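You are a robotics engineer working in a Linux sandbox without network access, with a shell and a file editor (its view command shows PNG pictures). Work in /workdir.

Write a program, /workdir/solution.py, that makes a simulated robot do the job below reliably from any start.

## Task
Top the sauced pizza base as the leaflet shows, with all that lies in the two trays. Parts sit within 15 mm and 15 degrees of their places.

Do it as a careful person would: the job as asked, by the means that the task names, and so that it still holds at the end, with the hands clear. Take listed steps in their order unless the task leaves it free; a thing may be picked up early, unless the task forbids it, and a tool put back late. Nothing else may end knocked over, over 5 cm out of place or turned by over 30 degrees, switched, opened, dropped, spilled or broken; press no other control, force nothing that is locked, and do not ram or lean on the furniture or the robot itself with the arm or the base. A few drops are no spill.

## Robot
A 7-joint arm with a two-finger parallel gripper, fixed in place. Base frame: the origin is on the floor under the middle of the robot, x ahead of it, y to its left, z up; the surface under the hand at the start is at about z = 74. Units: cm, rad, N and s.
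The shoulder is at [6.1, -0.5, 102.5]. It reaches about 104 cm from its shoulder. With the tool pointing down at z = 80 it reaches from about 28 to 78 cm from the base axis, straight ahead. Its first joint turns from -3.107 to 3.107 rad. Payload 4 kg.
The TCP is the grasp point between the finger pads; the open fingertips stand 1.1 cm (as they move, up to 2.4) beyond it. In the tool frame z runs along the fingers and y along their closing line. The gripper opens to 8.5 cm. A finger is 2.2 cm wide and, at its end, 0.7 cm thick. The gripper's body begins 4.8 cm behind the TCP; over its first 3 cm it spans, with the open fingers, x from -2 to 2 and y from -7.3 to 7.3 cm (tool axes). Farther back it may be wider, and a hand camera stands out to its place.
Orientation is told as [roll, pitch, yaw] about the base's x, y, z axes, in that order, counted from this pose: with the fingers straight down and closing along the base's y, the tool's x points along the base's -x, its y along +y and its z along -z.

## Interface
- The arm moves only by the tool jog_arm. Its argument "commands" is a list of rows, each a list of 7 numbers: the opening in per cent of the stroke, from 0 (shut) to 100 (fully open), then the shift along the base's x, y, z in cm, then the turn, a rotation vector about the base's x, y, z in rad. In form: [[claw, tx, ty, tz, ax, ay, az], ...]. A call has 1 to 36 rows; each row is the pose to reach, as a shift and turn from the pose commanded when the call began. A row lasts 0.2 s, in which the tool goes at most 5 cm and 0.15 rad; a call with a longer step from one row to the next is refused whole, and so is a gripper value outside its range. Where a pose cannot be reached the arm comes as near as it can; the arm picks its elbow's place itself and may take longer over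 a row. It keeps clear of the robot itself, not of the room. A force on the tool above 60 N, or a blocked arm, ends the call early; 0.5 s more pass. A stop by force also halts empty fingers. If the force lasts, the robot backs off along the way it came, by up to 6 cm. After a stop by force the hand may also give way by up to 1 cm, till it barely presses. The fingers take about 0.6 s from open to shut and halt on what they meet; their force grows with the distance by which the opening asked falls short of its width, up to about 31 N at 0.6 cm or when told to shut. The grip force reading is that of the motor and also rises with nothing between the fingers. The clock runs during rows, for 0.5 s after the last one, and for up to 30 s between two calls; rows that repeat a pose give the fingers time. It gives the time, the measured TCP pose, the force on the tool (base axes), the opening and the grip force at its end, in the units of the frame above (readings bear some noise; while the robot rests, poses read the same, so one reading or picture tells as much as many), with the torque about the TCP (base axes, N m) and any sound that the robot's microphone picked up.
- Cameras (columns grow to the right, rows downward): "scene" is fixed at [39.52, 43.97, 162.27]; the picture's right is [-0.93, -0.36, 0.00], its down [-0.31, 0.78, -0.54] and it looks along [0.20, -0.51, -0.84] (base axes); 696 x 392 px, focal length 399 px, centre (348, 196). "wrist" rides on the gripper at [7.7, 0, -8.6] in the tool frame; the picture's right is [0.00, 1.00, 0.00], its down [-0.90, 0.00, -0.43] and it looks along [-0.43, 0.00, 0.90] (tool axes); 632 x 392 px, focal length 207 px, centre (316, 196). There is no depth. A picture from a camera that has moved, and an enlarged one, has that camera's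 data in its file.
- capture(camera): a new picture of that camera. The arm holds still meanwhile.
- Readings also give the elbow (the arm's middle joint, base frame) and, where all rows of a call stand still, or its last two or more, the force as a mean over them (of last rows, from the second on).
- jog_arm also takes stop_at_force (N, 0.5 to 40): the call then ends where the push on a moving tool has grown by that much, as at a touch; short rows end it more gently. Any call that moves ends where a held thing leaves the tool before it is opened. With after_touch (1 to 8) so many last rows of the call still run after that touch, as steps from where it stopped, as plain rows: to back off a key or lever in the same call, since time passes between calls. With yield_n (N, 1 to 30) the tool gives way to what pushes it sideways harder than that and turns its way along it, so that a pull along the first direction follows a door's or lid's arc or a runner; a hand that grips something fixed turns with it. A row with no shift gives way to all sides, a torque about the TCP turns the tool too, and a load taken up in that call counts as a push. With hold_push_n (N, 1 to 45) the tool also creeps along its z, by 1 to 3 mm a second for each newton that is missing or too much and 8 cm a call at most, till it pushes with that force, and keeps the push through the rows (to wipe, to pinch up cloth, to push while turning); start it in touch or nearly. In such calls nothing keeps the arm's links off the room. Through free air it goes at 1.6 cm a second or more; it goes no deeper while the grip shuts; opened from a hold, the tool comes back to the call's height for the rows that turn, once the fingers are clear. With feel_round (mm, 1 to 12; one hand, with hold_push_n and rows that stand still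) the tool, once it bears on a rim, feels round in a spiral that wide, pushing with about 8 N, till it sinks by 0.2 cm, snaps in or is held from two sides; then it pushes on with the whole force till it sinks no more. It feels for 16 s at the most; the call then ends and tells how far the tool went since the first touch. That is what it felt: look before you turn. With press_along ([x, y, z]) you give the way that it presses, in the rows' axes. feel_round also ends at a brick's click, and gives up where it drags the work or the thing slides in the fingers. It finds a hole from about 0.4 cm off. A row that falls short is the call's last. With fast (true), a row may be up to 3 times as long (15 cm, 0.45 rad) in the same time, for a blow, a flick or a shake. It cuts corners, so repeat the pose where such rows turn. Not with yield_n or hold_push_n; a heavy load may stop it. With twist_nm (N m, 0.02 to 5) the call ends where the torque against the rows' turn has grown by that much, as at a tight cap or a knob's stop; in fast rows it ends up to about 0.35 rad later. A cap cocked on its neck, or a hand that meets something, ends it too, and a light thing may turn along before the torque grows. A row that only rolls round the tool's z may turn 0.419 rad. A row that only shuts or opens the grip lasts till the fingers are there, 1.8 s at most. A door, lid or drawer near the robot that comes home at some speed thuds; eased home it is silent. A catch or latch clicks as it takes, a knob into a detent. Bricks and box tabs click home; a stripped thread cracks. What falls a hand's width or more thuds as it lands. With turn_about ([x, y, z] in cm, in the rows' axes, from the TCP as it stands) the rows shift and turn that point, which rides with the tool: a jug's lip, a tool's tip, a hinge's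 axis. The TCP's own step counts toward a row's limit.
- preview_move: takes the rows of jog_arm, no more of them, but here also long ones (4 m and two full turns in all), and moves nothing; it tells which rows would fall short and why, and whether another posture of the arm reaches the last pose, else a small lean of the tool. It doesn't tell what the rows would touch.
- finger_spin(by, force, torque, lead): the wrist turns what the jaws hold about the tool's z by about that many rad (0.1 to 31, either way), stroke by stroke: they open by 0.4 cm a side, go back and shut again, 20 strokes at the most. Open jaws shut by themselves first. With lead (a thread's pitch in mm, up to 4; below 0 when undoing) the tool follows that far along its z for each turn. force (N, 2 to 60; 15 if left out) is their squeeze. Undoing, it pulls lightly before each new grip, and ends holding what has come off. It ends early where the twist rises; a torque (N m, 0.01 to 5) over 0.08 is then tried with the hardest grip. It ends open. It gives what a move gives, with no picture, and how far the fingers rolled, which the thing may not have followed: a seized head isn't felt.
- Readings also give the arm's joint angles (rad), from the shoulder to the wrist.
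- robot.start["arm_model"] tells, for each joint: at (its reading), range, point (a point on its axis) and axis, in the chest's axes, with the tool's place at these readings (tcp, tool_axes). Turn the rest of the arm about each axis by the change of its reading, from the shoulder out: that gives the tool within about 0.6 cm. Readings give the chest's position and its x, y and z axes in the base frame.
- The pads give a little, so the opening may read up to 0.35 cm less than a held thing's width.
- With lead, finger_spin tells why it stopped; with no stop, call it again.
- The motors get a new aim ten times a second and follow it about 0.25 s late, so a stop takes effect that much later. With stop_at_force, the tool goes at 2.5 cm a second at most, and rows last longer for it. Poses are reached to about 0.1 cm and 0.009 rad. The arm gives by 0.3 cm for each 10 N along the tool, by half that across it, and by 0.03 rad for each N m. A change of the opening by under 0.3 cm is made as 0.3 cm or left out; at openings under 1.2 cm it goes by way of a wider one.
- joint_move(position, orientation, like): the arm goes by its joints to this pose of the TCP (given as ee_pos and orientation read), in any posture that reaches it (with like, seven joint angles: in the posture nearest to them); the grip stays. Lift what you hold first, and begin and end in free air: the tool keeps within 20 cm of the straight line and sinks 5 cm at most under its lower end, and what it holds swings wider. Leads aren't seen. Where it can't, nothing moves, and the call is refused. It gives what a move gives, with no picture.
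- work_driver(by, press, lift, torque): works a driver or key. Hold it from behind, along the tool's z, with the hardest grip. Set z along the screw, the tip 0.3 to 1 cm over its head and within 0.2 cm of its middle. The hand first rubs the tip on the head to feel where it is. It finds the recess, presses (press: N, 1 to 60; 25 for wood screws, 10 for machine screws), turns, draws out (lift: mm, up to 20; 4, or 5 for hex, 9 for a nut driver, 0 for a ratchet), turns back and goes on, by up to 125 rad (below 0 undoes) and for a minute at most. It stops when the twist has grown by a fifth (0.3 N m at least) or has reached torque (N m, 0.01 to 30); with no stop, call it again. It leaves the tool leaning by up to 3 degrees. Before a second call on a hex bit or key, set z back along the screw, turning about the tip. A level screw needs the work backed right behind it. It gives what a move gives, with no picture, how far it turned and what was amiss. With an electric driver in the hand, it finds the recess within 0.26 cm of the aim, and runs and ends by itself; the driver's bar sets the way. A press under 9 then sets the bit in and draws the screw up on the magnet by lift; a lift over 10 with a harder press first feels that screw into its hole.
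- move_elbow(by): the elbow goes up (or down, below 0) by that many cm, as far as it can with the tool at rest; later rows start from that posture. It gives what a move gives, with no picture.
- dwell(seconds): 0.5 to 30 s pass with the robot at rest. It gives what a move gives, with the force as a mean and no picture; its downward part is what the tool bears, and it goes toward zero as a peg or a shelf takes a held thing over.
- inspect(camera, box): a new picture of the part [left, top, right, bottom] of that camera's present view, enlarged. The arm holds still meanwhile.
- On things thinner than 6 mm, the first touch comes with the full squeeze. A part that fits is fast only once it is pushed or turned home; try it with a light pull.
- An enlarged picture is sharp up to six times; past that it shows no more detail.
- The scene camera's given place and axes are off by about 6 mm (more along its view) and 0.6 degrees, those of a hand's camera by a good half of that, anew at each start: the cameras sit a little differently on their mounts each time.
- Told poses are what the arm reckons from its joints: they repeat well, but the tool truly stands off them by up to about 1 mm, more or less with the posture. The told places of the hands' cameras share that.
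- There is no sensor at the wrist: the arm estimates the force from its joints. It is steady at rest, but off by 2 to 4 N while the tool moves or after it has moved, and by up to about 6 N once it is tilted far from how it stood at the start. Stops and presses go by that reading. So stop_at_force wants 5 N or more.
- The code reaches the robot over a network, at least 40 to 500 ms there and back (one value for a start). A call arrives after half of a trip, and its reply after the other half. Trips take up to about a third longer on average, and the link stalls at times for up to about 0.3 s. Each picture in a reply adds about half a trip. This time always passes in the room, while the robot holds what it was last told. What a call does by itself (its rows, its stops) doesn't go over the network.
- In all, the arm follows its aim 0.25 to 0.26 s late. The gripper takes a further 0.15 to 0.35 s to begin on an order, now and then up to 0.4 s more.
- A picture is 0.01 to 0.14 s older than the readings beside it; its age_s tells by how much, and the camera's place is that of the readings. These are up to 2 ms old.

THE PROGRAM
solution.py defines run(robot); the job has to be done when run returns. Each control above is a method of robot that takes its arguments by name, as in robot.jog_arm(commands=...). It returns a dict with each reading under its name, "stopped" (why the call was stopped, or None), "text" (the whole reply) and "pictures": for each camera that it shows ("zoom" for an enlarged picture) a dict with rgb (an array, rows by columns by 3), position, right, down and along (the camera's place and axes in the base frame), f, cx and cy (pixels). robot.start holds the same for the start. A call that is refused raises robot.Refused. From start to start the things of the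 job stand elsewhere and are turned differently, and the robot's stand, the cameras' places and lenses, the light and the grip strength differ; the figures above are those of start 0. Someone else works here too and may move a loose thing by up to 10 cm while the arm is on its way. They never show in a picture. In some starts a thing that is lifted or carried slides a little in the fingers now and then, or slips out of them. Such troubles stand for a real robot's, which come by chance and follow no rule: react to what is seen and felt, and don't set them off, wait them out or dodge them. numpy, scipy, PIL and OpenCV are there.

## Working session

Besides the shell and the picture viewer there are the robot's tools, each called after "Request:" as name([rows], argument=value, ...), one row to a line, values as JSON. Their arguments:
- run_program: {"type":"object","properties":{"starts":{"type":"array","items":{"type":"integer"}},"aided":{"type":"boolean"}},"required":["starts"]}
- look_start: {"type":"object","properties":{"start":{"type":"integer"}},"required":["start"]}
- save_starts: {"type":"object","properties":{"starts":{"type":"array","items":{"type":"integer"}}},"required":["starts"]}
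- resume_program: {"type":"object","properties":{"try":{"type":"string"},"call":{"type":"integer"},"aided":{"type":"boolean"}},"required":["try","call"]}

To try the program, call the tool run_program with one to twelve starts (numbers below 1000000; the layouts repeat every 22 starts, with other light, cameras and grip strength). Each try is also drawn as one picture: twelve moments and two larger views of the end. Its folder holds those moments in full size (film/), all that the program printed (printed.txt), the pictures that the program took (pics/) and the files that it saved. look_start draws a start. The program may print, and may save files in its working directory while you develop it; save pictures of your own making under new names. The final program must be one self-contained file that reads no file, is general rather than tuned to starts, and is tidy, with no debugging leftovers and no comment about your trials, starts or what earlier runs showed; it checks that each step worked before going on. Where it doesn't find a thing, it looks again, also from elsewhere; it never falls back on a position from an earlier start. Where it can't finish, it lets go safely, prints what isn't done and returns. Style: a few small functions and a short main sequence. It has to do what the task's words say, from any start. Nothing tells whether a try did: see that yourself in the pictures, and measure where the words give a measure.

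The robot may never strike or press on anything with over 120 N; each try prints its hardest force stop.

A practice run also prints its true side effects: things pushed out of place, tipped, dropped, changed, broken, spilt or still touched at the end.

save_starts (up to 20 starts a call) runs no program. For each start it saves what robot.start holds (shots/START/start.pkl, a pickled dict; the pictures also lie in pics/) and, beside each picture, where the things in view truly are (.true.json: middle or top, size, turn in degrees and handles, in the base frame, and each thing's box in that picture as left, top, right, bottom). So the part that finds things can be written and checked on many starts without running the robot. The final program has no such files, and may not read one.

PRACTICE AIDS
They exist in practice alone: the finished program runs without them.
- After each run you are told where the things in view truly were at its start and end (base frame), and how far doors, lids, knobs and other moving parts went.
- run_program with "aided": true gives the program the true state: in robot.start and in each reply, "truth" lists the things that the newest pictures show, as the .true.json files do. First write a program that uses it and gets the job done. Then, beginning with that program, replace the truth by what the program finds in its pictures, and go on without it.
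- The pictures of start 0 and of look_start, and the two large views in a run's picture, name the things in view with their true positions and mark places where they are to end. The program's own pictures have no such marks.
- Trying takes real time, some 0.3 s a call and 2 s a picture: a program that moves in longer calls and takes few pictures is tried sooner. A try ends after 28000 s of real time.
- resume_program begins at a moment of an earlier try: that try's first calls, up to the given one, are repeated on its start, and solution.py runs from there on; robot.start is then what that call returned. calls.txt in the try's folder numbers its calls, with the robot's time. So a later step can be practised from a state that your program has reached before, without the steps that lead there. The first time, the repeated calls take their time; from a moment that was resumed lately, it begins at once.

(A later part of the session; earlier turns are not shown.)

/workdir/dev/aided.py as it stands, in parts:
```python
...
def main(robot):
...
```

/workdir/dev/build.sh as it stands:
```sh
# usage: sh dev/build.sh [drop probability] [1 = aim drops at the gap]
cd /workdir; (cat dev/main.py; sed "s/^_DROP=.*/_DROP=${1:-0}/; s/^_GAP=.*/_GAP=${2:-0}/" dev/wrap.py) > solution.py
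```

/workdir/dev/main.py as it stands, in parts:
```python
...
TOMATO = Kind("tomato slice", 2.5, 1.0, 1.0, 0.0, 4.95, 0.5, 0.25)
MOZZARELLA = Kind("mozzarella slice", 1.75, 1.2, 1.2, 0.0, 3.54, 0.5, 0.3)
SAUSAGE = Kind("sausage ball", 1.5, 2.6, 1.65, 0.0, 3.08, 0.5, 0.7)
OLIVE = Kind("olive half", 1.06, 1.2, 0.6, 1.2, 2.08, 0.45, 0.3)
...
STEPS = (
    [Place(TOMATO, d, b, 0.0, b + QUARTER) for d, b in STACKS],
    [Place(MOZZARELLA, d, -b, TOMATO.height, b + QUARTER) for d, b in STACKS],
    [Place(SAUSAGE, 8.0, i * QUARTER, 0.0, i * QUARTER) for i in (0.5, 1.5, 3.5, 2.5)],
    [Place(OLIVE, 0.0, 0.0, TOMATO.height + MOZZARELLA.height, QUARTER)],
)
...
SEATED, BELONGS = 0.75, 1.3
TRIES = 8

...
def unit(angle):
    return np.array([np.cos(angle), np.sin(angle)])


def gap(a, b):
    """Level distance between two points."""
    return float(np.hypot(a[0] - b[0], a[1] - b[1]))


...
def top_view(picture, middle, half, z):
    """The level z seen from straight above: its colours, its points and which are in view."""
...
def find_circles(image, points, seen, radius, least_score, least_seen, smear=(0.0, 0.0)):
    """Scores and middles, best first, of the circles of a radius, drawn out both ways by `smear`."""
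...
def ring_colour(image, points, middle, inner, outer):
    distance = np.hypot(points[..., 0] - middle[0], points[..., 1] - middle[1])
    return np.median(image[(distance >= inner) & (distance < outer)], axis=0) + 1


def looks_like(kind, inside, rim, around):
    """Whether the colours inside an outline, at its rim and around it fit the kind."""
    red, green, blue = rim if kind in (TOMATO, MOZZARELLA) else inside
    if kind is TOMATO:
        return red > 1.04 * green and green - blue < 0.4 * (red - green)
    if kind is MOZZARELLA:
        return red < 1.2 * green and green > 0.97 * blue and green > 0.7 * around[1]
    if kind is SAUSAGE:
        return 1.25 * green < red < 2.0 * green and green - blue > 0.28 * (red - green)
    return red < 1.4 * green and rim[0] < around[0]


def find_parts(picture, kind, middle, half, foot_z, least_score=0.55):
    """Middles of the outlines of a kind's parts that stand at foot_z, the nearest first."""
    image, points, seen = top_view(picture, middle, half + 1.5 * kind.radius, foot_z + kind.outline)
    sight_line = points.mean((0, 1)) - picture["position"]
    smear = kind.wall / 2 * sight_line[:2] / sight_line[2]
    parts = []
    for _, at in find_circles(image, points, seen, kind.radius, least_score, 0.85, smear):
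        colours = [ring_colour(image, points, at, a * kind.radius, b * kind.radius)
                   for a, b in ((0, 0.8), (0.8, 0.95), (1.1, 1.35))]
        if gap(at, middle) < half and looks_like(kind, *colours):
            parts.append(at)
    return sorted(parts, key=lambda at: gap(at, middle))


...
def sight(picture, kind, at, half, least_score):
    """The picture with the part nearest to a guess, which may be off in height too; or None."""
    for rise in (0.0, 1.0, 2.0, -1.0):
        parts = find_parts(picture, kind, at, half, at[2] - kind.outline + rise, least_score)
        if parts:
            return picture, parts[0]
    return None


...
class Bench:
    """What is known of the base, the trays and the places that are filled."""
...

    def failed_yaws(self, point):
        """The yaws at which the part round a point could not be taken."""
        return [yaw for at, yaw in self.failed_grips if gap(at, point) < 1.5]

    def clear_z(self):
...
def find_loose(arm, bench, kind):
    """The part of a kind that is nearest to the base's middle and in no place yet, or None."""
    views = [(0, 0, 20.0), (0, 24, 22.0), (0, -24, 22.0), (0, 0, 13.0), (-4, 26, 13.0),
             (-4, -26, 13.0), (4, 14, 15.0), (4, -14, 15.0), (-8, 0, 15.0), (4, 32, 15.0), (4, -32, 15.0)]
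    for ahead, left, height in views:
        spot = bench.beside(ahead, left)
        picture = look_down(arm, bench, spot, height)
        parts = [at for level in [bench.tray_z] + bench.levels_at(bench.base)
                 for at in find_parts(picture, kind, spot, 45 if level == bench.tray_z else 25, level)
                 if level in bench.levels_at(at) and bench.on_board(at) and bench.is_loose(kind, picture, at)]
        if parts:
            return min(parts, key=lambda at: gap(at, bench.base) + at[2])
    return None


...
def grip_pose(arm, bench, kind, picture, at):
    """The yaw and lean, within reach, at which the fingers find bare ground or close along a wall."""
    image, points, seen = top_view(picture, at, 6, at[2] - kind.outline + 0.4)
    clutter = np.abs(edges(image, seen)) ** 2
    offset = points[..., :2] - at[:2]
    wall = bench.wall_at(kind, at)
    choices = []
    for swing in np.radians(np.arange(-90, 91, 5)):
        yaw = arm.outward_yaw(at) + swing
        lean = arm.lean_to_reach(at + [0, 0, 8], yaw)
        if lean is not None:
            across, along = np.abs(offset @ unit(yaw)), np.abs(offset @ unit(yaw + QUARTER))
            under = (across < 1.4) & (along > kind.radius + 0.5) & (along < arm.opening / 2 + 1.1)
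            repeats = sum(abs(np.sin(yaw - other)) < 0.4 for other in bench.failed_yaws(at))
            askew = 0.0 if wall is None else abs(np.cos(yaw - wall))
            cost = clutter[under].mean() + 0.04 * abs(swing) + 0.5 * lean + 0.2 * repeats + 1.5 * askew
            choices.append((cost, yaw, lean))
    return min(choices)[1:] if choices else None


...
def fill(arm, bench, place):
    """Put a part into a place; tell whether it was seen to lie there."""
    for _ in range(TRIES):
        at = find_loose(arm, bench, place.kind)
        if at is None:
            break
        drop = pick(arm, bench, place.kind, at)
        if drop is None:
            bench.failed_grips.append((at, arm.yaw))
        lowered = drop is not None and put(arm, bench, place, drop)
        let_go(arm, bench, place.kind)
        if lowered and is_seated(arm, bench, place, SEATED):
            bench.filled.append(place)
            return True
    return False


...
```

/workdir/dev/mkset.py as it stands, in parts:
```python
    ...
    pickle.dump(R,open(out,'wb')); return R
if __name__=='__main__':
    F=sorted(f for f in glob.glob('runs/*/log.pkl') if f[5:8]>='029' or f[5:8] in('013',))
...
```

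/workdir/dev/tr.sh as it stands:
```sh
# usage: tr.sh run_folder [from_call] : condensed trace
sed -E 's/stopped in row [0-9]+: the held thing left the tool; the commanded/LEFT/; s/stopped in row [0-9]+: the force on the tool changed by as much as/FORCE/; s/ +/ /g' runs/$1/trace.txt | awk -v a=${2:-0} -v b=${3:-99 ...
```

```bash
cd /workdir; cat /tmp/bash_jobs.1000/4a28af5c2b29/stdout /tmp/bash_jobs.1000/4a28af5c2b29/stderr | tail -5; du -ch runs/*/cands.pkl | tail -1; cat > dev/feat.py <<'EOF'
# dev/feat.pkl: ring colours of all candidates
import pickle,glob,numpy as np,sys
sys.path.insert(0,'dev'); from main import *
K={k.name[:3]:k for k in (TOMATO,MOZZARELLA,SAUSAGE,OLIVE)}
RINGS=((0,.8),(.8,.95),(1.1,1.35),(0,.6),(.6,.85),(0,.95))
out=[]
for f in sorted(glob.glob('runs/*/cands.pkl')):
    for j,c in enumerate(pickle.load(open(f,'rb'))):
        k=K[c['kind']]; P=c.pop('patch')/0.8; n=P.shape[0]//2
        x,y=np.mgrid[-n:n+1,-n:n+1]/10; d=np.hypot(x,y)/k.radius
        c['col']=np.array([np.median(P[(d>=a)&(d<b)],0)+1 for a,b in RINGS]); c['j']=j
        l=c['lab']
        same=[x for x in l if x[1]==c['kind'] and x[0]<0.7]
        if same: c['y']='pos' if abs(same[0][2])<0.45 and same[0][3]%180<8 or same[0][3]>172 and abs(same[0][2])<0.45 else 'posoff'
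        elif any(x[1]==c['kind'] and x[0]<1.6 for x in l): c['y']='near'
        else: c['y']='neg:'+(l[0][1] if l and l[0][0]<K[l[0][1]].radius else 'none')
        out.append(c)
pickle.dump(out,open('dev/feat.pkl','wb'))
from collections import Counter
for k in K:
    print(k)
    for y in sorted({c['y'] for c in out if c['kind']==k}):
        C=[c for c in out if c['kind']==k and c['y']==y]; s=np.array([c['score'] for c in C]); ok=np.array([looks_like(K[k],*c['col'][:3]) for c in C])
        print('  %-9s n=%5d  s>.55: %5d  passed colour: %5d | s<.55 passed: %d'%(y,len(C),(s>.55).sum(),((s>.55)&ok).sum(),((s<=.55)&ok).sum()))
EOF
time python dev/feat.py
```

```text
32 119215

real	18m15.349s
user	34m54.291s
sys	0m6.301s
841M	total
tom
  near      n= 1251  s>.55:   394  passed colour:   287 | s<.55 passed: 739
  neg:moz   n= 2636  s>.55:   306  passed colour:    18 | s<.55 passed: 112
  neg:none  n=  564  s>.55:    47  passed colour:    45 | s<.55 passed: 283
  neg:oli   n=   10  s>.55:     0  passed colour:     0 | s<.55 passed: 10
  neg:sau   n= 3937  s>.55:   115  passed colour:    50 | s<.55 passed: 2740
  neg:tom   n=   29  s>.55:     0  passed colour:     0 | s<.55 passed: 29
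  pos       n= 6598  s>.55:  6288  passed colour:  6236 | s<.55 passed: 305
  posoff    n= 8820  s>.55:  7693  passed colour:  7629 | s<.55 passed: 1126
moz
  near      n=  404  s>.55:   189  passed colour:   155 | s<.55 passed: 132
  neg:moz   n=    1  s>.55:     0  passed colour:     0 | s<.55 passed: 1
  neg:none  n= 1428  s>.55:    48  passed colour:     4 | s<.55 passed: 261
  neg:oli   n=  619  s>.55:    28  passed colour:     7 | s<.55 passed: 448
  neg:sau   n= 6402  s>.55:  3519  passed colour:    19 | s<.55 passed: 166
  neg:tom   n=10852  s>.55:  1727  passed colour:     5 | s<.55 passed: 223
  pos       n= 5655  s>.55:  5600  passed colour:  5417 | s<.55 passed: 49
  posoff    n= 6229  s>.55:  5943  passed colour:  5683 | s<.55 passed: 263
sau
  near      n=  673  s>.55:   108  passed colour:   107 | s<.55 passed: 531
  neg:moz   n=12089  s>.55: 11559  passed colour:     0 | s<.55 passed: 1
  neg:none  n= 3203  s>.55:   496  passed colour:   365 | s<.55 passed: 854
  neg:oli   n= 1069  s>.55:   300  passed colour:     7 | s<.55 passed: 4
  neg:tom   n=12080  s>.55:   823  passed colour:     6 | s<.55 passed: 91
  pos       n= 3849  s>.55:  2899  passed colour:  2899 | s<.55 passed: 948
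  posoff    n= 2177  s>.55:  1514  passed colour:  1514 | s<.55 passed: 663
oli
  near      n= 1040  s>.55:   927  passed colour:   927 | s<.55 passed: 113
  neg:moz   n= 5886  s>.55:   866  passed colour:   119 | s<.55 passed: 294
  neg:none  n= 5181  s>.55:   515  passed colour:    24 | s<.55 passed: 232
  neg:sau   n= 5465  s>.55:  2975  passed colour:     0 | s<.55 passed: 5
  neg:tom   n=10247  s>.55:   314  passed colour:     3 | s<.55 passed: 19
  pos       n=  668  s>.55:   623  passed colour:   623 | s<.55 passed: 45
  posoff    n=  153  s>.55:   118  passed colour:   116 | s<.55 passed: 32
real	0m38.171s
user	0m37.568s
sys	0m0.663s
```

```bash
cd /workdir; cat > dev/pat.py <<'EOF'
import pickle,numpy as np,cv2,sys,random
sys.path.insert(0,'dev'); from main import *
from collections import Counter
K={k.name[:3]:k for k in (TOMATO,MOZZARELLA,SAUSAGE,OLIVE)}
F=pickle.load(open('dev/feat.pkl','rb'))
def sheet(groups,n=16,out='dev/t.png'):
    random.seed(0); G=[(name,random.sample(C,min(n,len(C))),len(C)) for name,C in groups]
    need={}
    for _,C,_ in G:
        for c in C: need.setdefault(c['run'],[]).append(c)
    for r,C in need.items():
        A=pickle.load(open('runs/%s/cands.pkl'%r,'rb'))
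        for c in C: c['patch']=A[c['j']]['patch']
    rows=[]
    for name,C,N in G:
        row=np.zeros((92,80*n,3),np.uint8)
        for i,c in enumerate(C):
            row[14:92,80*i:80*i+78]=cv2.resize(np.uint8(np.clip(c['patch']/0.8,0,255))[::-1,::-1,::-1],(78,78),interpolation=cv2.INTER_CUBIC)
            cv2.putText(row,'%.2f %.1f'%(c['score'],c['z']-70),(80*i,88),0,0.38,(0,255,0),1)
        cv2.putText(row,'%s (%d)'%(name,N),(2,11),0,0.42,(0,255,255),1); rows.append(row)
    cv2.imwrite(out,np.vstack(rows))
def sel(kind,y,passed,s=0.55,rule=None):
    rule=rule or (lambda c:looks_like(K[kind],*c['col'][:3]))
    return [c for c in F if c['kind']==kind and c['y'].startswith(y) and c['score']>s and bool(rule(c))==passed]
if __name__=='__main__':
    g=[(k+' '+y+(' passed' if p else ' FAILED'),sel(k,y,p)) for k,y,p in (('tom','pos',False),('tom','neg:sau',True),('tom','neg:none',True),('tom','neg:moz',True),('moz','pos',False),('moz','neg',True),('sau','neg:none',True),('sau','neg:tom',True),('oli','neg:moz',True),('oli','neg:none',True))]
    for name,C in g: print(name,Counter(c['tag'].split('/')[-1][:8] for c in C).most_common(3),Counter(c['z'] for c in C).most_common(),Counter(c['run'] for c in C).most_common(3))
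    sheet(g)
EOF
python dev/pat.py
```

```text
tom pos FAILED [('is_seate', 58), ('find_loo', 45), ('g', 6)] [(76.5, 52), (77.5, 38), (78.7, 26)] [('032_start25', 57), ('032_start23', 24), ('031_start15', 16)]
tom neg:sau passed [('put', 19), ('fill', 12), ('find_loo', 12)] [(76.5, 41), (77.5, 7), (75.8, 2)] [('032_start23', 9), ('029_start5', 5), ('032_start22', 5)]
tom neg:none passed [('put', 22), ('g', 16), ('fill', 7)] [(77.5, 21), (76.5, 20), (78.7, 4)] [('031_start4', 6), ('031_start11', 5), ('030_start12', 3)]
tom neg:moz passed [('put', 10), ('fill', 7), ('find_loo', 1)] [(77.5, 17), (78.7, 1)] [('013_start5', 2), ('029_start10', 2), ('029_start46', 2)]
moz pos FAILED [('find_loo', 147), ('is_seate', 116), ('g', 82)] [(78.7, 137), (76.5, 122), (77.5, 94), (75.8, 90)] [('032_start25', 169), ('032_start33', 83), ('032_start23', 53)]
moz neg passed [('g', 19), ('find_loo', 12), ('is_seate', 4)] [(75.8, 35)] [('032_start25', 9), ('032_start22', 7), ('032_start23', 4)]
sau neg:none passed [('is_seate', 239), ('find_loo', 122), ('g', 4)] [(75.8, 365)] [('032_start25', 31), ('030_start1', 26), ('030_start12', 26)]
sau neg:tom passed [('put', 4), ('fill', 2)] [(78.7, 6)] [('013_start3', 1), ('013_start6', 1), ('030_start12', 1)]
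oli neg:moz passed [('find_loo', 72), ('put', 25), ('g', 12)] [(78.7, 117), (77.5, 2)] [('032_start25', 10), ('032_start32', 10), ('030_start12', 9)]
oli neg:none passed [('find_loo', 9), ('g', 7), ('put', 6)] [(75.8, 16), (76.5, 7), (77.5, 1)] [('032_start22', 4), ('032_start31', 4), ('029_start46', 2)]
```

View /workdir/dev/t.png

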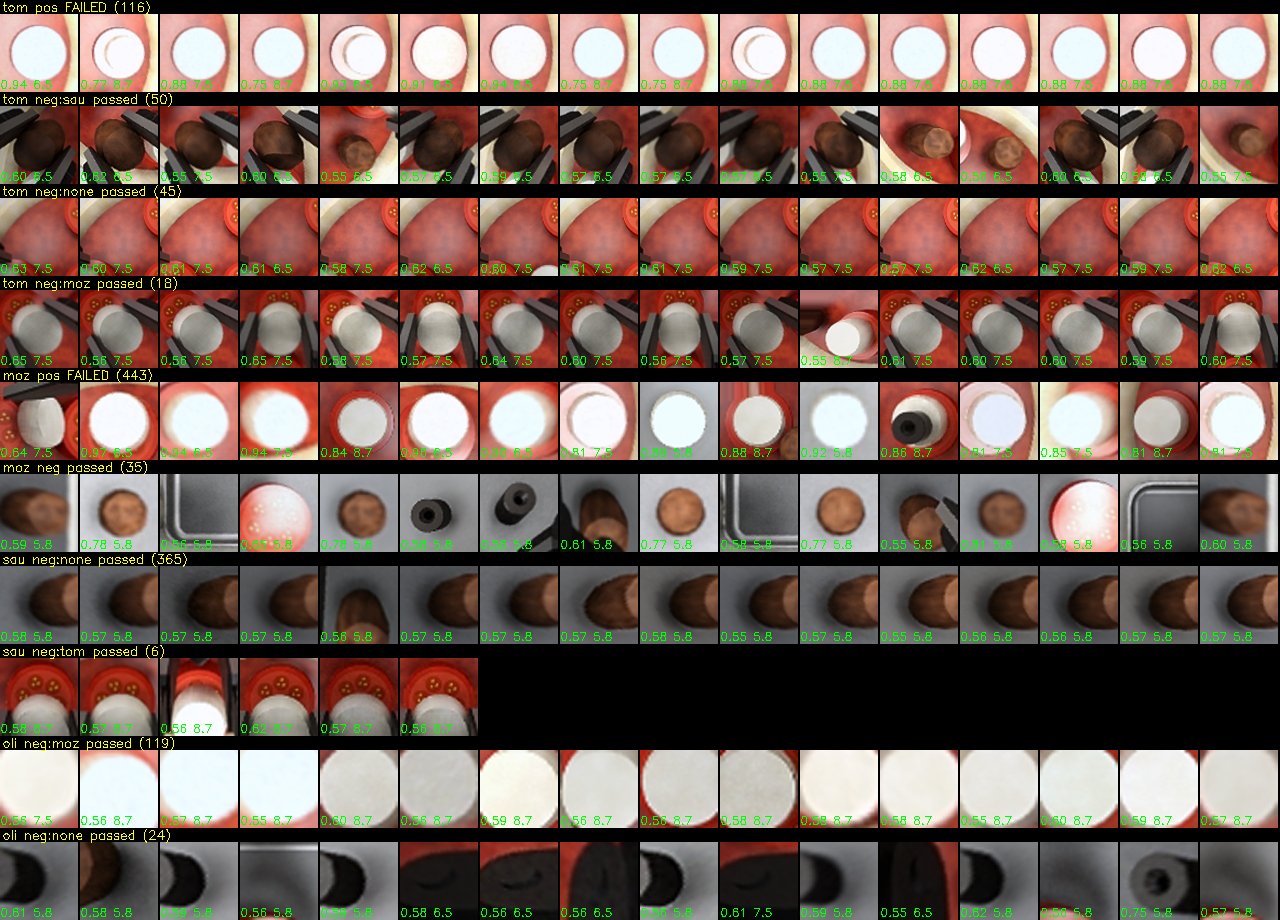

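```bash
cd /workdir; python -c "import matplotlib; print(matplotlib.__version__)"; cat > dev/sc.py <<'EOF'
import sys; sys.path.insert(0,'dev')
from pat import *
# rings: 0 inside(0,.8) 1 rim(.8,.95) 2 around 3 core(0,.6) 4 mid(.6,.85) 5 all(0,.95)
def free(c): return c['tag'].split('/')[-1][:3] not in ('put','fil','car') and c['tag'][:3] not in('put','hol')
def plot(kind,fx,fy,xr,yr,title,s=0.55):
    im=np.full((420,420,3),255,np.uint8)
    col={'pos':(0,170,0),'posoff':(120,220,120),'neg:moz':(255,0,0),'neg:tom':(0,0,255),'neg:sau':(0,120,200),'neg:oli':(0,0,0),'neg:none':(200,0,200)}
    for order in (('posoff','pos'),('neg:moz','neg:tom','neg:sau','neg:oli','neg:none')):
      for c in F:
        if c['kind']==kind and c['y'] in order and c['score']>s and free(c):
            u=np.clip((fx(c)-xr[0])/(xr[1]-xr[0]),0,1)*400+10; v=410-np.clip((fy(c)-yr[0])/(yr[1]-yr[0]),0,1)*390
            cv2.circle(im,(int(u),int(v)),1,col[c['y']],-1)
    for t in np.linspace(0,1,6):
        cv2.putText(im,'%.2g'%(xr[0]+t*(xr[1]-xr[0])),(int(t*385)+2,418),0,0.35,(0,0,0),1); cv2.putText(im,'%.3g'%(yr[0]+t*(yr[1]-yr[0])),(0,int(405-t*385)+5),0,0.35,(0,0,0),1)
    cv2.putText(im,kind+' '+title,(40,12),0,0.42,(0,0,0),1); return im
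rg=lambda i:lambda c:c['col'][i][0]/c['col'][i][1]
gb=lambda i:lambda c:c['col'][i][1]/c['col'][i][2]
sc=lambda c:c['score']
if __name__=='__main__':
    P=[plot('moz',rg(4),lambda c:c['col'][4][1]/c['col'][2][1],(.8,2.3),(0,2.5),'x mid r/g, y mid g/around g'),
       plot('moz',sc,lambda c:c['col'][3][1]/c['col'][2][1],(.5,1),(0,2.5),'x score, y core g/around g'),
       plot('tom',sc,rg(1),(.5,1),(.8,3.3),'x score, y rim r/g'),
       plot('oli',lambda c:c['col'][0][0],lambda c:c['col'][0][0]/c['col'][2][0],(0,250),(0,1.5),'x inside r, y inside r/around r'),
       plot('oli',rg(0),lambda c:c['col'][1][0]/c['col'][2][0],(.8,2.3),(0,1.5),'x inside r/g, y rim r/around r'),
       plot('sau',rg(0),lambda c:(c['col'][0][1]-c['col'][0][2])/max(c['col'][0][0]-c['col'][0][1],1),(.8,2.8),(0,1.5),'x inside r/g, y (g-b)/(r-g)')]
    cv2.imwrite('dev/t.png',np.vstack([np.hstack(P[:3]),np.hstack(P[3:])]))
EOF
python dev/sc.py
```

```text
Traceback (most recent call last):
  File "<string>", line 1, in <module>
    import matplotlib; print(matplotlib.__version__)
    ^^^^^^^^^^^^^^^^^
ModuleNotFoundError: No module named 'matplotlib'
```

View /workdir/dev/t.png

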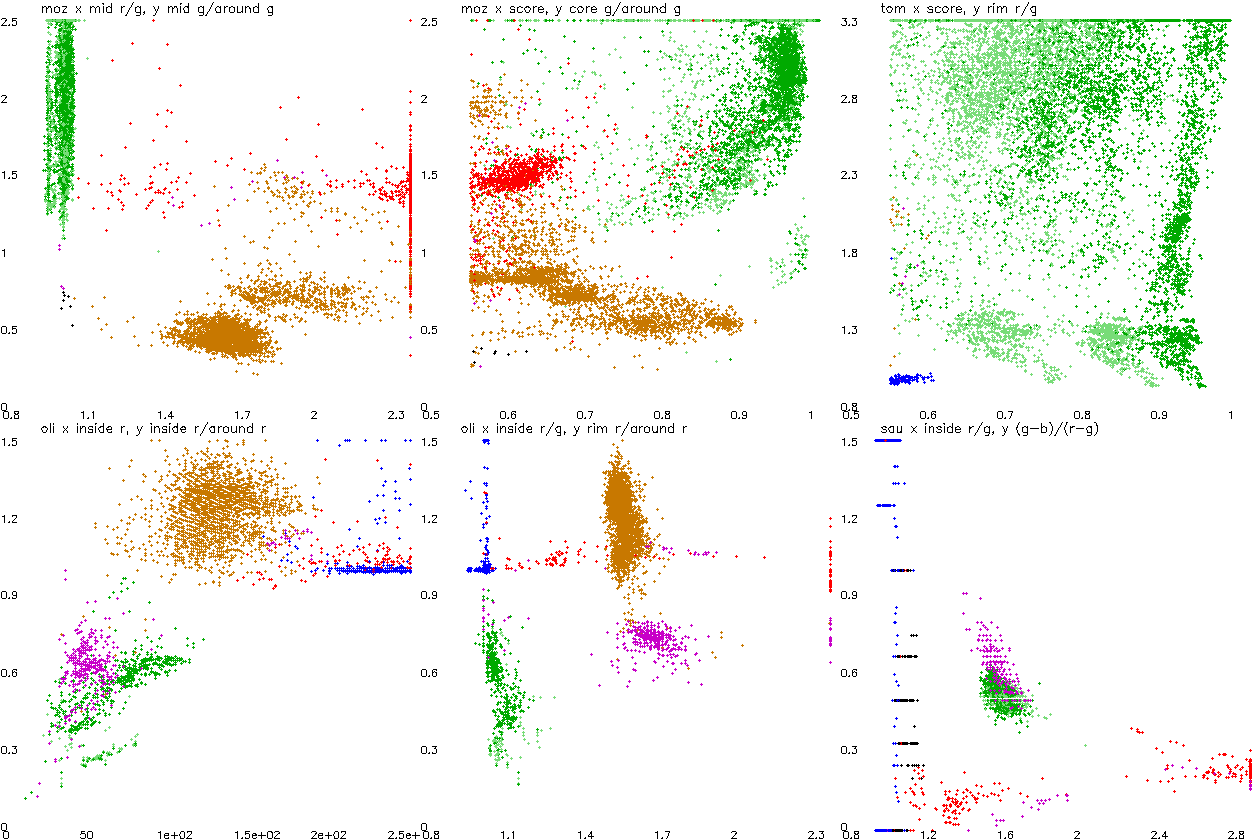

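```bash
cd /workdir; python - <<'EOF'
p='dev/main.py'; s=open(p).read()
a=s.index('def looks_like'); b=s.index('def find_parts')
s=s[:a]+'''def looks_like(kind, score, inside, ring, rim, around):
    """Whether the colours in and around an outline fit the kind. Glare can turn a tomato white."""
    red, green, blue = {TOMATO: rim, MOZZARELLA: ring}.get(kind, inside)
    if kind is TOMATO:
        return red > 1.1 * green and green - blue < 0.4 * (red - green) or green > 200 and score > 0.7
    if kind is MOZZARELLA:
        return red < 1.1 * green and green > 0.9 * around[1]
    if kind is SAUSAGE:
        return 1.25 * green < red < 2.0 * green and green - blue > 0.28 * (red - green)
    return red < 1.4 * green and rim[0] < 0.88 * around[0]


'''+s[b:]
def rep(a,b):
    global s
    assert s.count(a)==1,(a,s.count(a)); s=s.replace(a,b)
rep("    for _, at in find_circles(image, points, seen, kind.radius","    for score, at in find_circles(image, points, seen, kind.radius")
rep("((0, 0.8), (0.8, 0.95), (1.1, 1.35))","((0, 0.8), (0.6, 0.85), (0.8, 0.95), (1.1, 1.35))")
rep("looks_like(kind, *colours)","looks_like(kind, score, *colours)")
open(p,'w').write(s)
EOF
sed -i "s/looks_like(K\[kind\],\*c\['col'\]\[:3\])/looks_like(K[kind],c['score'],*c['col'][[0,4,1,2]])/" dev/pat.py
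sed -i "s/looks_like(K\[k\],\*c\['col'\]\[:3\])/looks_like(K[k],c['score'],*c['col'][[0,4,1,2]])/" dev/feat.py
cat > dev/cnt.py <<'EOF'
import sys; sys.path.insert(0,'dev')
from sc import *
g=[]
for k in K:
    for y,p in (('pos',False),('neg',True)):
        C=[c for c in sel(k,y,p) if free(c) and not(k=='sau' and c['y']=='neg:none')]
        print(k,y,len(C),Counter(c['y'] for c in C).most_common(),Counter(c['tag'].split('/')[-1][:8] for c in C).most_common(3),Counter(c['run'] for c in C).most_common(3))
        if C: g.append((k+' '+y,C))
C=[c for c in F if c['kind']=='moz' and c['y'].startswith('pos') and c['score']<=.55 and not looks_like(MOZZARELLA,c['score'],*c['col'][[0,4,1,2]])]
g.append(('moz low-score failed',C))
sheet(g)
EOF
python dev/cnt.py
```

```text
tom pos 9 [('posoff', 7), ('pos', 2)] [('g', 5), ('find_loo', 3), ('is_seate', 1)] [('030_start12', 3), ('030_start4', 2), ('031_start14', 2)]
tom neg 24 [('neg:sau', 18), ('neg:none', 5), ('neg:moz', 1)] [('find_loo', 13), ('g', 8), ('is_seate', 3)] [('032_start23', 5), ('031_start11', 4), ('030_start12', 3)]
moz pos 1 [('posoff', 1)] [('g', 1)] [('032_start23', 1)]
moz neg 5 [('neg:tom', 3), ('neg:none', 2)] [('g', 5)] [('032_start23', 2), ('032_start16', 1), ('032_start22', 1)]
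sau pos 0 [] [] []
sau neg 0 [] [] []
oli pos 6 [('pos', 6)] [('g', 6)] [('013_start6', 3), ('029_start7', 1), ('032_start16', 1)]
oli neg 14 [('neg:none', 14)] [('find_loo', 9), ('g', 5)] [('030_start13', 2), ('032_start22', 2), ('013_start3', 1)]
```

View /workdir/dev/t.png

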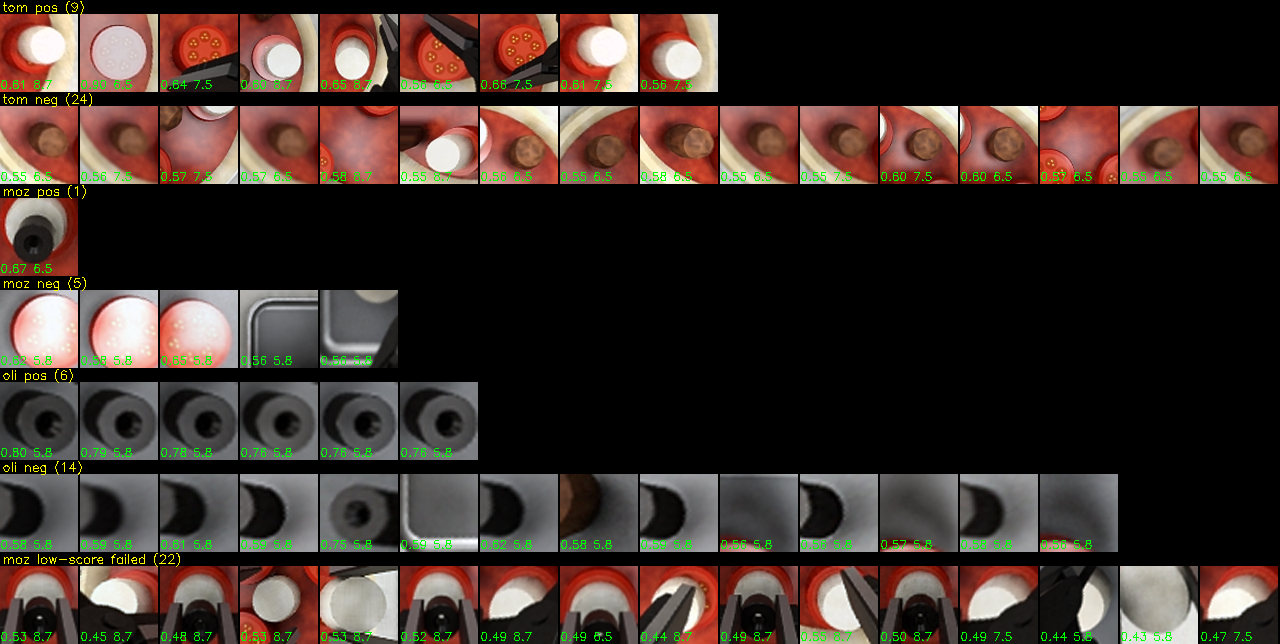

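```bash
cd /workdir; python - <<'EOF'
p='dev/main.py'; s=open(p).read()
a=s.index('def looks_like'); b=s.index('def find_parts')
s=s[:a]+'''def looks_like(kind, sharp, inside, ring, rim, around):
    """Whether the colours in and around an outline fit the kind; a sharp outline outweighs glare."""
    red, green, blue = {TOMATO: rim, MOZZARELLA: ring}.get(kind, inside)
    if kind is TOMATO:
        return sharp or (red > 1.1 * green and green - blue < 0.4 * (red - green))
    if kind is MOZZARELLA:
        return red < 1.1 * green and green > 0.8 * around[1]
    if kind is SAUSAGE:
        return 1.25 * green < red < 2.0 * green and green - blue > 0.28 * (red - green)
    return red < 1.35 * green and rim[0] < (1.1 if sharp else 0.88) * around[0]


'''+s[b:]
def rep(a,b,n=1):
    global s
    assert s.count(a)==n,(a,s.count(a)); s=s.replace(a,b)
rep("looks_like(kind, score, *colours)","looks_like(kind, score > 0.72, *colours)")
rep('''    def failed_yaws(self, point):
        """The yaws at which the part round a point could not be taken."""
        return [yaw for at, yaw in self.failed_grips if gap(at, point) < 1.5]
''','''    def failed_yaws(self, kind, point):
        """The yaws at which the part round a point could not be taken."""
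        return [yaw for other, at, yaw in self.failed_grips if other is kind and gap(at, point) < 1.5]
''')
rep("bench.failed_yaws(at)","bench.failed_yaws(kind, at)",3)
rep("bench.failed_grips.append((at, arm.yaw))","bench.failed_grips.append((place.kind, at, arm.yaw))")
rep('''    """The part of a kind that is nearest to the base's middle and in no place yet, or None."""
''','''    """A part of a kind that is in no place yet, or None: near ones first, awkward ones last."""
    def failures(at):
        return len(bench.failed_yaws(kind, at))

    awkward = []
''')
rep('''        if parts:
            return min(parts, key=lambda at: gap(at, bench.base) + at[2])
    return None
''','''        for at in sorted(parts, key=lambda at: gap(at, bench.base) + at[2]):
            if failures(at) < 2:
                return at
            awkward.append(at)
    return min(awkward, key=failures, default=None)
''')
rep("TRIES = 8","TRIES = 12")
open(p,'w').write(s)
EOF
sed -i "s/,c\['score'\],\*c/,c['score']>.72,*c/" dev/pat.py dev/feat.py dev/cnt.py; python dev/cnt.py; cat > dev/marg.py <<'EOF'
# score margins of the targets in the pictures that the program relies on
import pickle,glob,cv2,numpy as np,sys
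from multiprocessing import Pool
sys.path.insert(0,'dev'); from main import *
cv2.setNumThreads(1)
K=[TOMATO,MOZZARELLA,SAUSAGE,OLIVE]
def kind_of(t): return next((k for k in K if k.name in t['name']),None)
def best(p,k,t):
    foot=t['centre'][2]-k.height/2
    im,pts,seen=top_view(p,t['centre'],1+1.5*k.radius,foot+k.outline); sl=pts.mean((0,1))-p['position']
    for s,c in find_circles(im,pts,seen,k.radius,0.2,0.85,k.wall/2*sl[:2]/sl[2]):
        if gap(c,t['centre'])<0.75:
            col=[ring_colour(im,pts,c,a*k.radius,b*k.radius) for a,b in ((0,.8),(.6,.85),(.8,.95),(1.1,1.35))]
            return float(s),bool(looks_like(k,s>.72,*col))
    return 0,False
def do(f):
    L=pickle.load(open(f,'rb')); R=[]; run=0
    for e in L:
        run=run+1 if e['tag'].startswith('approach') else 0
        if not e['truth']: continue
        p={**e['pic'],'rgb':cv2.imdecode(e['png'],1)}; T=[(kind_of(t),t) for t in e['truth'] if kind_of(t) and t['tilt']%180<5]
        if 'is_seated' in e['tag'] and abs(e['ang'][2]-np.pi)<.01:
            mid=e['ee'][:2]+[4,0]
            R+=[('seat',k.name[:3],f[5:-8],e['n'],*best(p,k,t)) for k,t in T if gap(t['centre'],mid)<9.5]
        if run and T:
            mid=e['ee'][:2]-(6.5*unit(e['ang'][2]) if run==1 else 0); k,t=min(T,key=lambda x:gap(x[1]['centre'],mid))
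            if gap(t['centre'],mid)<(2 if run==1 else .8) and abs(e['w']-2*k.radius-1.3)<.01: R.append(('app%d'%min(run,3),k.name[:3],f[5:-8],e['n'],*best(p,k,t)))
    return R
if __name__=='__main__':
    with Pool(2) as P: R=sum(P.map(do,sorted(glob.glob(sys.argv[1] if sys.argv[1:] else 'runs/03[12]*/log.pkl')+glob.glob('runs/029*/log.pkl')),1),[])
    for v in ('seat','app1','app2','app3'):
        for k in K:
            C=sorted((r for r in R if r[:2]==(v,k.name[:3])),key=lambda r:r[4]); s=np.array([r[4] for r in C])
            print(v,k.name[:3],'n=%d'%len(C),'q0,1,5,50:',np.percentile(s,[0,1,5,50]).round(2),'<.55:',(s<.55).sum(),'colour fail:',sum(not r[5] for r in C),[(r[2],r[3]) for r in C[:2]])
EOF
time python dev/marg.py
```

```text
tom pos 13 [('posoff', 12), ('pos', 1)] [('find_loo', 6), ('g', 5), ('is_seate', 2)] [('031_start15', 4), ('030_start12', 3), ('030_start4', 2)]
tom neg 24 [('neg:sau', 18), ('neg:none', 5), ('neg:moz', 1)] [('find_loo', 13), ('g', 8), ('is_seate', 3)] [('032_start23', 5), ('031_start11', 4), ('030_start12', 3)]
moz pos 1 [('posoff', 1)] [('g', 1)] [('032_start23', 1)]
moz neg 5 [('neg:tom', 3), ('neg:none', 2)] [('g', 5)] [('032_start23', 2), ('032_start16', 1), ('032_start22', 1)]
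sau pos 0 [] [] []
sau neg 0 [] [] []
oli pos 0 [] [] []
oli neg 16 [('neg:none', 14), ('neg:tom', 2)] [('find_loo', 9), ('g', 7)] [('030_start13', 2), ('032_start22', 2), ('013_start3', 1)]
seat tom n=1410 q0,1,5,50: [0.68 0.7  0.72 0.82] <.55: 0 colour fail: 0 [('032_start22', 308), ('032_start22', 277)]
seat moz n=837 q0,1,5,50: [0.6  0.77 0.84 0.98] <.55: 0 colour fail: 0 [('032_start23', 474), ('031_start11', 507)]
seat sau n=255 q0,1,5,50: [0.57 0.6  0.63 0.73] <.55: 0 colour fail: 0 [('031_start14', 467), ('031_start14', 496)]
seat oli n=17 q0,1,5,50: [0.93 0.93 0.93 0.95] <.55: 0 colour fail: 0 [('032_start23', 501), ('032_start27', 488)]
app1 tom n=159 q0,1,5,50: [0.84 0.86 0.91 0.96] <.55: 0 colour fail: 0 [('031_start15', 178), ('031_start15', 123)]
app1 moz n=120 q0,1,5,50: [0.75 0.75 0.83 0.88] <.55: 0 colour fail: 0 [('031_start14', 238), ('031_start13', 325)]
app1 sau n=75 q0,1,5,50: [0.92 0.92 0.93 0.93] <.55: 0 colour fail: 0 [('032_start18', 378), ('032_start32', 396)]
app1 oli n=20 q0,1,5,50: [0.94 0.94 0.94 0.96] <.55: 0 colour fail: 0 [('032_start18', 491), ('029_start3', 534)]
app2 tom n=162 q0,1,5,50: [0.65 0.7  0.85 0.92] <.55: 0 colour fail: 0 [('031_start4', 140), ('031_start15', 180)]
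app2 moz n=125 q0,1,5,50: [0.7  0.74 0.9  0.94] <.55: 0 colour fail: 0 [('031_start14', 240), ('031_start13', 327)]
app2 sau n=81 q0,1,5,50: [0.76 0.77 0.78 0.83] <.55: 0 colour fail: 0 [('032_start27', 430), ('031_start14', 436)]
app2 oli n=20 q0,1,5,50: [0.58 0.58 0.61 0.69] <.55: 0 colour fail: 0 [('032_start19', 480), ('029_start46', 604)]
app3 tom n=159 q0,1,5,50: [0.76 0.81 0.87 0.93] <.55: 0 colour fail: 0 [('031_start15', 21), ('031_start15', 182)]
app3 moz n=122 q0,1,5,50: [0.64 0.66 0.79 0.88] <.55: 0 colour fail: 0 [('031_start14', 242), ('031_start13', 329)]
app3 sau n=81 q0,1,5,50: [0.7  0.71 0.72 0.77] <.55: 0 colour fail: 0 [('029_start3', 501), ('032_start27', 432)]
app3 oli n=19 q0,1,5,50: [0.75 0.75 0.76 0.79] <.55: 0 colour fail: 0 [('032_start23', 484), ('032_start17', 467)]
real	1m23.902s
user	2m37.502s
sys	0m3.495s
```

```bash
cd /workdir; cat > dev/empty.py <<'EOF'
# best scores that pass the colour rule at places that are still empty
import pickle,glob,cv2,numpy as np,sys
from multiprocessing import Pool
sys.path.insert(0,'dev'); from main import *
cv2.setNumThreads(1)
def do(f):
    L=pickle.load(open(f,'rb')); R=[]
    for e in L:
        if 'is_seated' not in e['tag'] or not e['truth']: continue
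        base=next((t['centre'] for t in e['truth'] if 'pizza base' in t['name']),None)
        if base is None: continue
        p={**e['pic'],'rgb':cv2.imdecode(e['png'],1)}; b=Bench(np.array([*base[:2],76.5]))
        for pl in sum(STEPS,[]):
            k=pl.kind; foot=b.foot(pl)
            if any(k.name in t['name'] and gap(t['centre'],foot)<3 for t in e['truth']): continue
            im,pts,seen=top_view(p,foot,1.3+1.5*k.radius,foot[2]+k.outline); sl=pts.mean((0,1))-p['position']; top=0
            for s,c in find_circles(im,pts,seen,k.radius,0.1,0.85,k.wall/2*sl[:2]/sl[2]):
                col=[ring_colour(im,pts,c,a*k.radius,b_*k.radius) for a,b_ in ((0,.8),(.6,.85),(.8,.95),(1.1,1.35))]
                if gap(c,foot)<1.3 and looks_like(k,s>.72,*col): top=max(top,float(s))
            R.append((k.name[:3],top,f[5:-8],e['n']))
    return R
if __name__=='__main__':
    with Pool(2) as P: R=sum(P.map(do,sorted(glob.glob('runs/03[12]*/log.pkl')+glob.glob('runs/029*/log.pkl')),1),[])
    for k in ('tom','moz','sau','oli'):
        C=sorted((r for r in R if r[0]==k),key=lambda r:-r[1]); print(k,len(C),np.percentile([r[1] for r in C],[50,95,99,100]).round(2),[r[2:] for r in C[:3]])
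EOF
time python dev/empty.py
```

```text
tom 238 [0.24 0.3  0.31 0.33] [('032_start25', 50), ('031_start13', 186), ('031_start15', 203)]
moz 823 [0.   0.39 0.41 0.42] [('031_start15', 367), ('032_start33', 123), ('031_start15', 313)]
sau 1132 [0. 0. 0. 0.] [('029_start10', 58), ('029_start10', 58), ('029_start10', 58)]
oli 332 [0. 0. 0. 0.] [('029_start10', 58), ('029_start10', 100), ('029_start10', 133)]
real	0m55.889s
user	1m42.656s
sys	0m1.736s
```

```bash
cd /workdir; for s in 16 18 22 26 27 32; do echo "== $s"; sh dev/tr.sh 032_start$s | grep -B2 -A1 "EMPTY\|HARD"; done; echo; for s in 16 17 18 19 22 23 26 27 31 32; do sh dev/tr.sh 032_start$s | grep "None\|False\|FORCE\|LEFT\|REACH" | grep -v "stop#2[0-9] " | sed "s/^/$s /"; done
```

```text
== 16
is_seated#72 True tom base [58.02 1.03] true [ 0.08 0.07 -0.05] tilt 0 t=142
approach#78 tom [49.48 23.24 76.85] -> [49.45 23.23 75.85] yaw 218 lean 0 true [ 0.15 -0.03 -0.05] tilt 0
 HARD#89 4.88 15.1
grip#91 True tom ask 4.91 w 4.88 F [15.1, 0.6, 0.5] z 78.16
== 18
approach#77 tom [54.57 23.3 76.83] -> [54.58 23.21 75.83] yaw 221 lean 0 true [ 0.02 -0.01 -0.03] tilt 0
grip#82 True tom ask 4.95 w 5.00 F [1.5, 1.2, 1.1] z 78.15
holds#86 EMPTY looked 4.96 [0.1, 0.1, 0.0] true [ 0.12 -0.01 -3.53] tilt 0
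approach#96 tom [54.66 23.3 76.83] -> [54.67 23.25 75.83] yaw 246 lean 0 true [ 0.03 -0.05 -0.03] tilt 0
grip#101 True tom ask 4.93 w 5.00 F [1.2, 1.2, 1.1] z 78.15
holds#103 EMPTY looked 4.96 [1.2, 1.1, 0.0] true [-0.07 -0.05 -3.53] tilt 0
approach#113 tom [54.6 23.28 76.83] -> [54.58 23.24 75.83] yaw 196 lean 0 true [ 0.02 -0.04 -0.03] tilt 0
== 22
approach#88 tom [54.67 18.11 76.89] -> [54.62 18.17 75.89] yaw 221 lean 0 true [-0.02 0.03 -0.09] tilt 0
grip#93 True tom ask 4.95 w 4.96 F [1.5, 1.1, 1.3] z 78.18
holds#95 EMPTY looked 4.91 [1.1, 1.3, 0.0] true [-0.02 -0.07 -3.59] tilt 0
approach#105 tom [54.7 18. 76.89] -> [54.63 18.1 75.89] yaw 246 lean 0 true [-0.03 -0. -0.09] tilt 0
== 26
approach#126 tom [54.62 26.73 76.84] -> [54.5 26.82 75.84] yaw 244 lean 0 true [ 0.1 -0.02 -0.04] tilt 0
grip#131 True tom ask 4.95 w 5.00 F [0.8, 1.3, 0.8] z 78.14
holds#133 EMPTY looked 4.96 [1.3, 0.8, 0.0] true [-0.2 -0.22 -3.54] tilt 0
approach#143 tom [54.37 26.49 76.84] -> [54.2 26.54 75.84] yaw 219 lean 0 true [ 0.1 0.06 -0.04] tilt 0
== 27
approach#31 tom [57.87 33.26 76.86] -> [57.86 33.22 75.86] yaw 213 lean 0 true [ 0.14 -0.02 -0.06] tilt 0
grip#36 True tom ask 4.95 w 4.96 F [1.6, 0.6, 1.5] z 78.15
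holds#38 EMPTY looked 4.91 [0.6, 1.5, 0.0] true [ 0.14 -0.02 -3.56] tilt 0
approach#48 tom [57.85 33.22 76.86] -> [57.84 33.1 75.86] yaw 238 lean 0 true [ 0.16 0.1 -0.06] tilt 0
--
approach#94 tom [49.45 33.26 76.86] -> [49.46 33.19 75.86] yaw 223 lean 0 true [ 0.14 0.01 -0.06] tilt 0
grip#99 True tom ask 4.95 w 5.00 F [0.7, 1.3, 0.8] z 78.15
holds#101 EMPTY looked 4.96 [1.3, 0.8, 0.0] true [ 0.04 0.01 -3.56] tilt 0
approach#111 tom [49.43 33.23 76.86] -> [49.43 33.19 75.86] yaw 248 lean 0 true [ 0.07 0.01 -0.06] tilt 0
== 32
grip#301 True moz ask 3.52 w 3.51 F [0.4, 0.6, 0.9] z 78.37
holds#303 looked 3.51 [0.6, 0.9, 0.0] true [ 0.04 -0.04 -3.83] tilt 0
holds#305 EMPTY looked 3.51 [0.9, 0.0, 0.0] true [ 0.04 7.28 -2.13] tilt 0
approach#315 moz [ 55.04 -31.75 77.03] -> [ 55. -31.74 75.83] yaw 142 lean 0 true [-0. -0.06 -0.03] tilt 0

16  stop#92 LEFT [49.46, 23.21, 78.33] w 5.0 0.8 F [0.3, 0.6, -0.9]
16 approach#112 tom [57.9 31.76 76.85] -> None yaw 262 lean 0 true [-2.8 -6.96 -1.05] tilt 0
16 approach#454 oli [66.38 32.52 76.45] -> None yaw 248 lean 0 true [ 0.02 -0.72 -0.65] tilt 0
19 approach#220 moz [ 62.98 -25.44 77.08] -> None yaw 156 lean 0 true [ 2.12 5.94 -1.28] tilt 0
19 approach#482 oli [71.45 32.51 76.48] -> None yaw 242 lean 7 true [-0.05 -0.71 -0.68] tilt 0
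23 approach#21 tom [58.01 33.36 76.71] -> None yaw 228 lean 0 true [ 1.89 -2.46 -0.91] tilt 0
23  stop#31 FORCE [59.96, 31.11, 77.69] w 6.32 0.7 F [0.4, 0.1, 3.0]
23 is_seated#505 False moz base [58.11 11.14] true [-0.14 -0.24 -0.14] tilt 0 t=852
27 approach#134 tom [57.83 41.88 76.86] -> None yaw 214 lean 0 true [-8.23 -0.08 -1.06] tilt 0
32 approach#348 sau [ 70.98 -19.24 77.48] -> None yaw 234 lean 0 true [ 0.02 -6.26 -1.68] tilt 0
```

```bash
cd /workdir; sh dev/tr.sh 032_start23 480; python - <<'EOF'
import pickle,cv2,numpy as np,sys
sys.path.insert(0,'dev'); from main import *
np.set_printoptions(precision=2,suppress=True)
def show(run,a,b,k,at,foot):
    L=pickle.load(open('runs/%s/log.pkl'%run,'rb'))
    for e in L:
        if not a<=e['n']<=b: continue
        p={**e['pic'],'rgb':cv2.imdecode(e['png'],1)}
        print(e['n'],e['tag'],e['ee'],[find_parts(p,k,np.array(at),1.5,foot+r,0.5) for r in (0,1)])
show('032_start16',448,454,OLIVE,[66.4,31.8],75.85)
show('032_start19',476,482,OLIVE,[71.4,31.8],75.85)
show('032_start23',498,510,MOZZARELLA,[58.1,3.9],77.6)
show('032_start33',293,300,MOZZARELLA,[58,-1.2],77.54)
show('032_start25',283,290,MOZZARELLA,[66,-10.4],75.88)
EOF
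```

```text
approach#484 oli [66.26 40.72 76.54] -> [66.35 42.03 75.94] yaw 225 lean 7 true [ 0.05 -0.23 -0.14] tilt 0
grip#489 True oli ask 2.08 w 2.07 F [0.8, 0.9, 1.1] z 78.68
is_seated#501 True oli base [58.18 11.15] true [-0.28 0.05 -0.14] tilt 0 t=842
is_seated#505 False moz base [58.11 11.14] true [-0.14 -0.24 -0.14] tilt 0 t=852
approach#513 moz [58.13 3.83 78.84] -> [58.1 4.05 77.64] yaw 225 lean 0 true [-0.1 -0.35 -0.14] tilt 0
grip#522 True moz ask 3.50 w 3.54 F [0.7, 1.1, 0.4] z 80.17
is_seated#534 True moz base [58.18 11.13] true [-0.21 -0.13 -0.14] tilt 0 t=900
448 look_down/is_seated [54.08  1.06 95.85] [[array([66.25, 31.83, 76.45])], [array([66.08, 30.7 , 77.45])]]
450 approach/g [60.66 29.41 85.05] [[array([66.22, 31.88, 76.45])], [array([66.28, 31.96, 77.45])]]
452 approach/g [66.22 31.88 85.05] [[array([66.37, 32.07, 76.45])], [array([66.51, 32.39, 77.45])]]
454 approach/g [66.23 31.82 80.15] [[array([66.29, 31.79, 76.45])], [array([66.54, 32.45, 77.45])]]
476 look_down/is_seated [59.13  1.   95.88] [[array([71.33, 31.88, 76.45])], [array([71.16, 30.7 , 77.45])]]
478 approach/g [65.65 29.57 85.08] [[array([71.25, 31.95, 76.45])], [array([71.33, 32.03, 77.45])]]
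480 approach/g [71.25 31.96 85.08] [[array([71.35, 32.14, 76.45])], [array([71.45, 32.22, 77.45])]]
482 approach/g [71.22 31.91 80.29] [[array([71.24, 31.79, 76.45])], [array([71.48, 32.3 , 77.45])]]
501 look_down/is_seated [54.16 11.14 95.94] [[array([58.11,  3.8 , 78.8 ])], [array([58.28,  4.14, 79.8 ])]]
503 look_down/is_seated [55.83  7.91 89.94] [[array([58.05,  3.9 , 78.8 ])], [array([58.2 ,  4.51, 79.8 ])]]
505 look_down/is_seated [55.75 14.52 92.94] [[array([58.11,  3.76, 78.8 ])], [array([58.15,  3.99, 79.8 ])]]
507 look_down/find_loose [54.08 11.34 95.94] [[array([58.13,  3.82, 78.8 ])], [array([58.31,  4.17, 79.8 ])]]
509 approach/g [51.66  3.3  85.94] [[array([58.06,  3.97, 78.8 ])], [array([58.16,  4.07, 79.8 ])]]
295 look_down/is_seated [54.07  5.99 95.84] [[array([57.99, -1.47, 78.74])], [array([58.15, -1.15, 79.74])]]
297 look_down/is_seated [55.72  2.72 89.84] [[array([58.  , -1.31, 78.74])], [array([58.13, -0.74, 79.74])]]
299 look_down/is_seated [55.67  9.3  92.84] [[array([57.91, -1.44, 78.74])], [array([57.97, -1.24, 79.74])]]
284 look_down/find_loose [54.23 16.15 95.88] [[], []]
286 look_down/find_loose [54.31 40.15 97.88] [[], []]
288 look_down/find_loose [54.14 -7.85 97.88] [[], []]
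290 approach/g [59.58 -9.25 84.68] [[], []]
```

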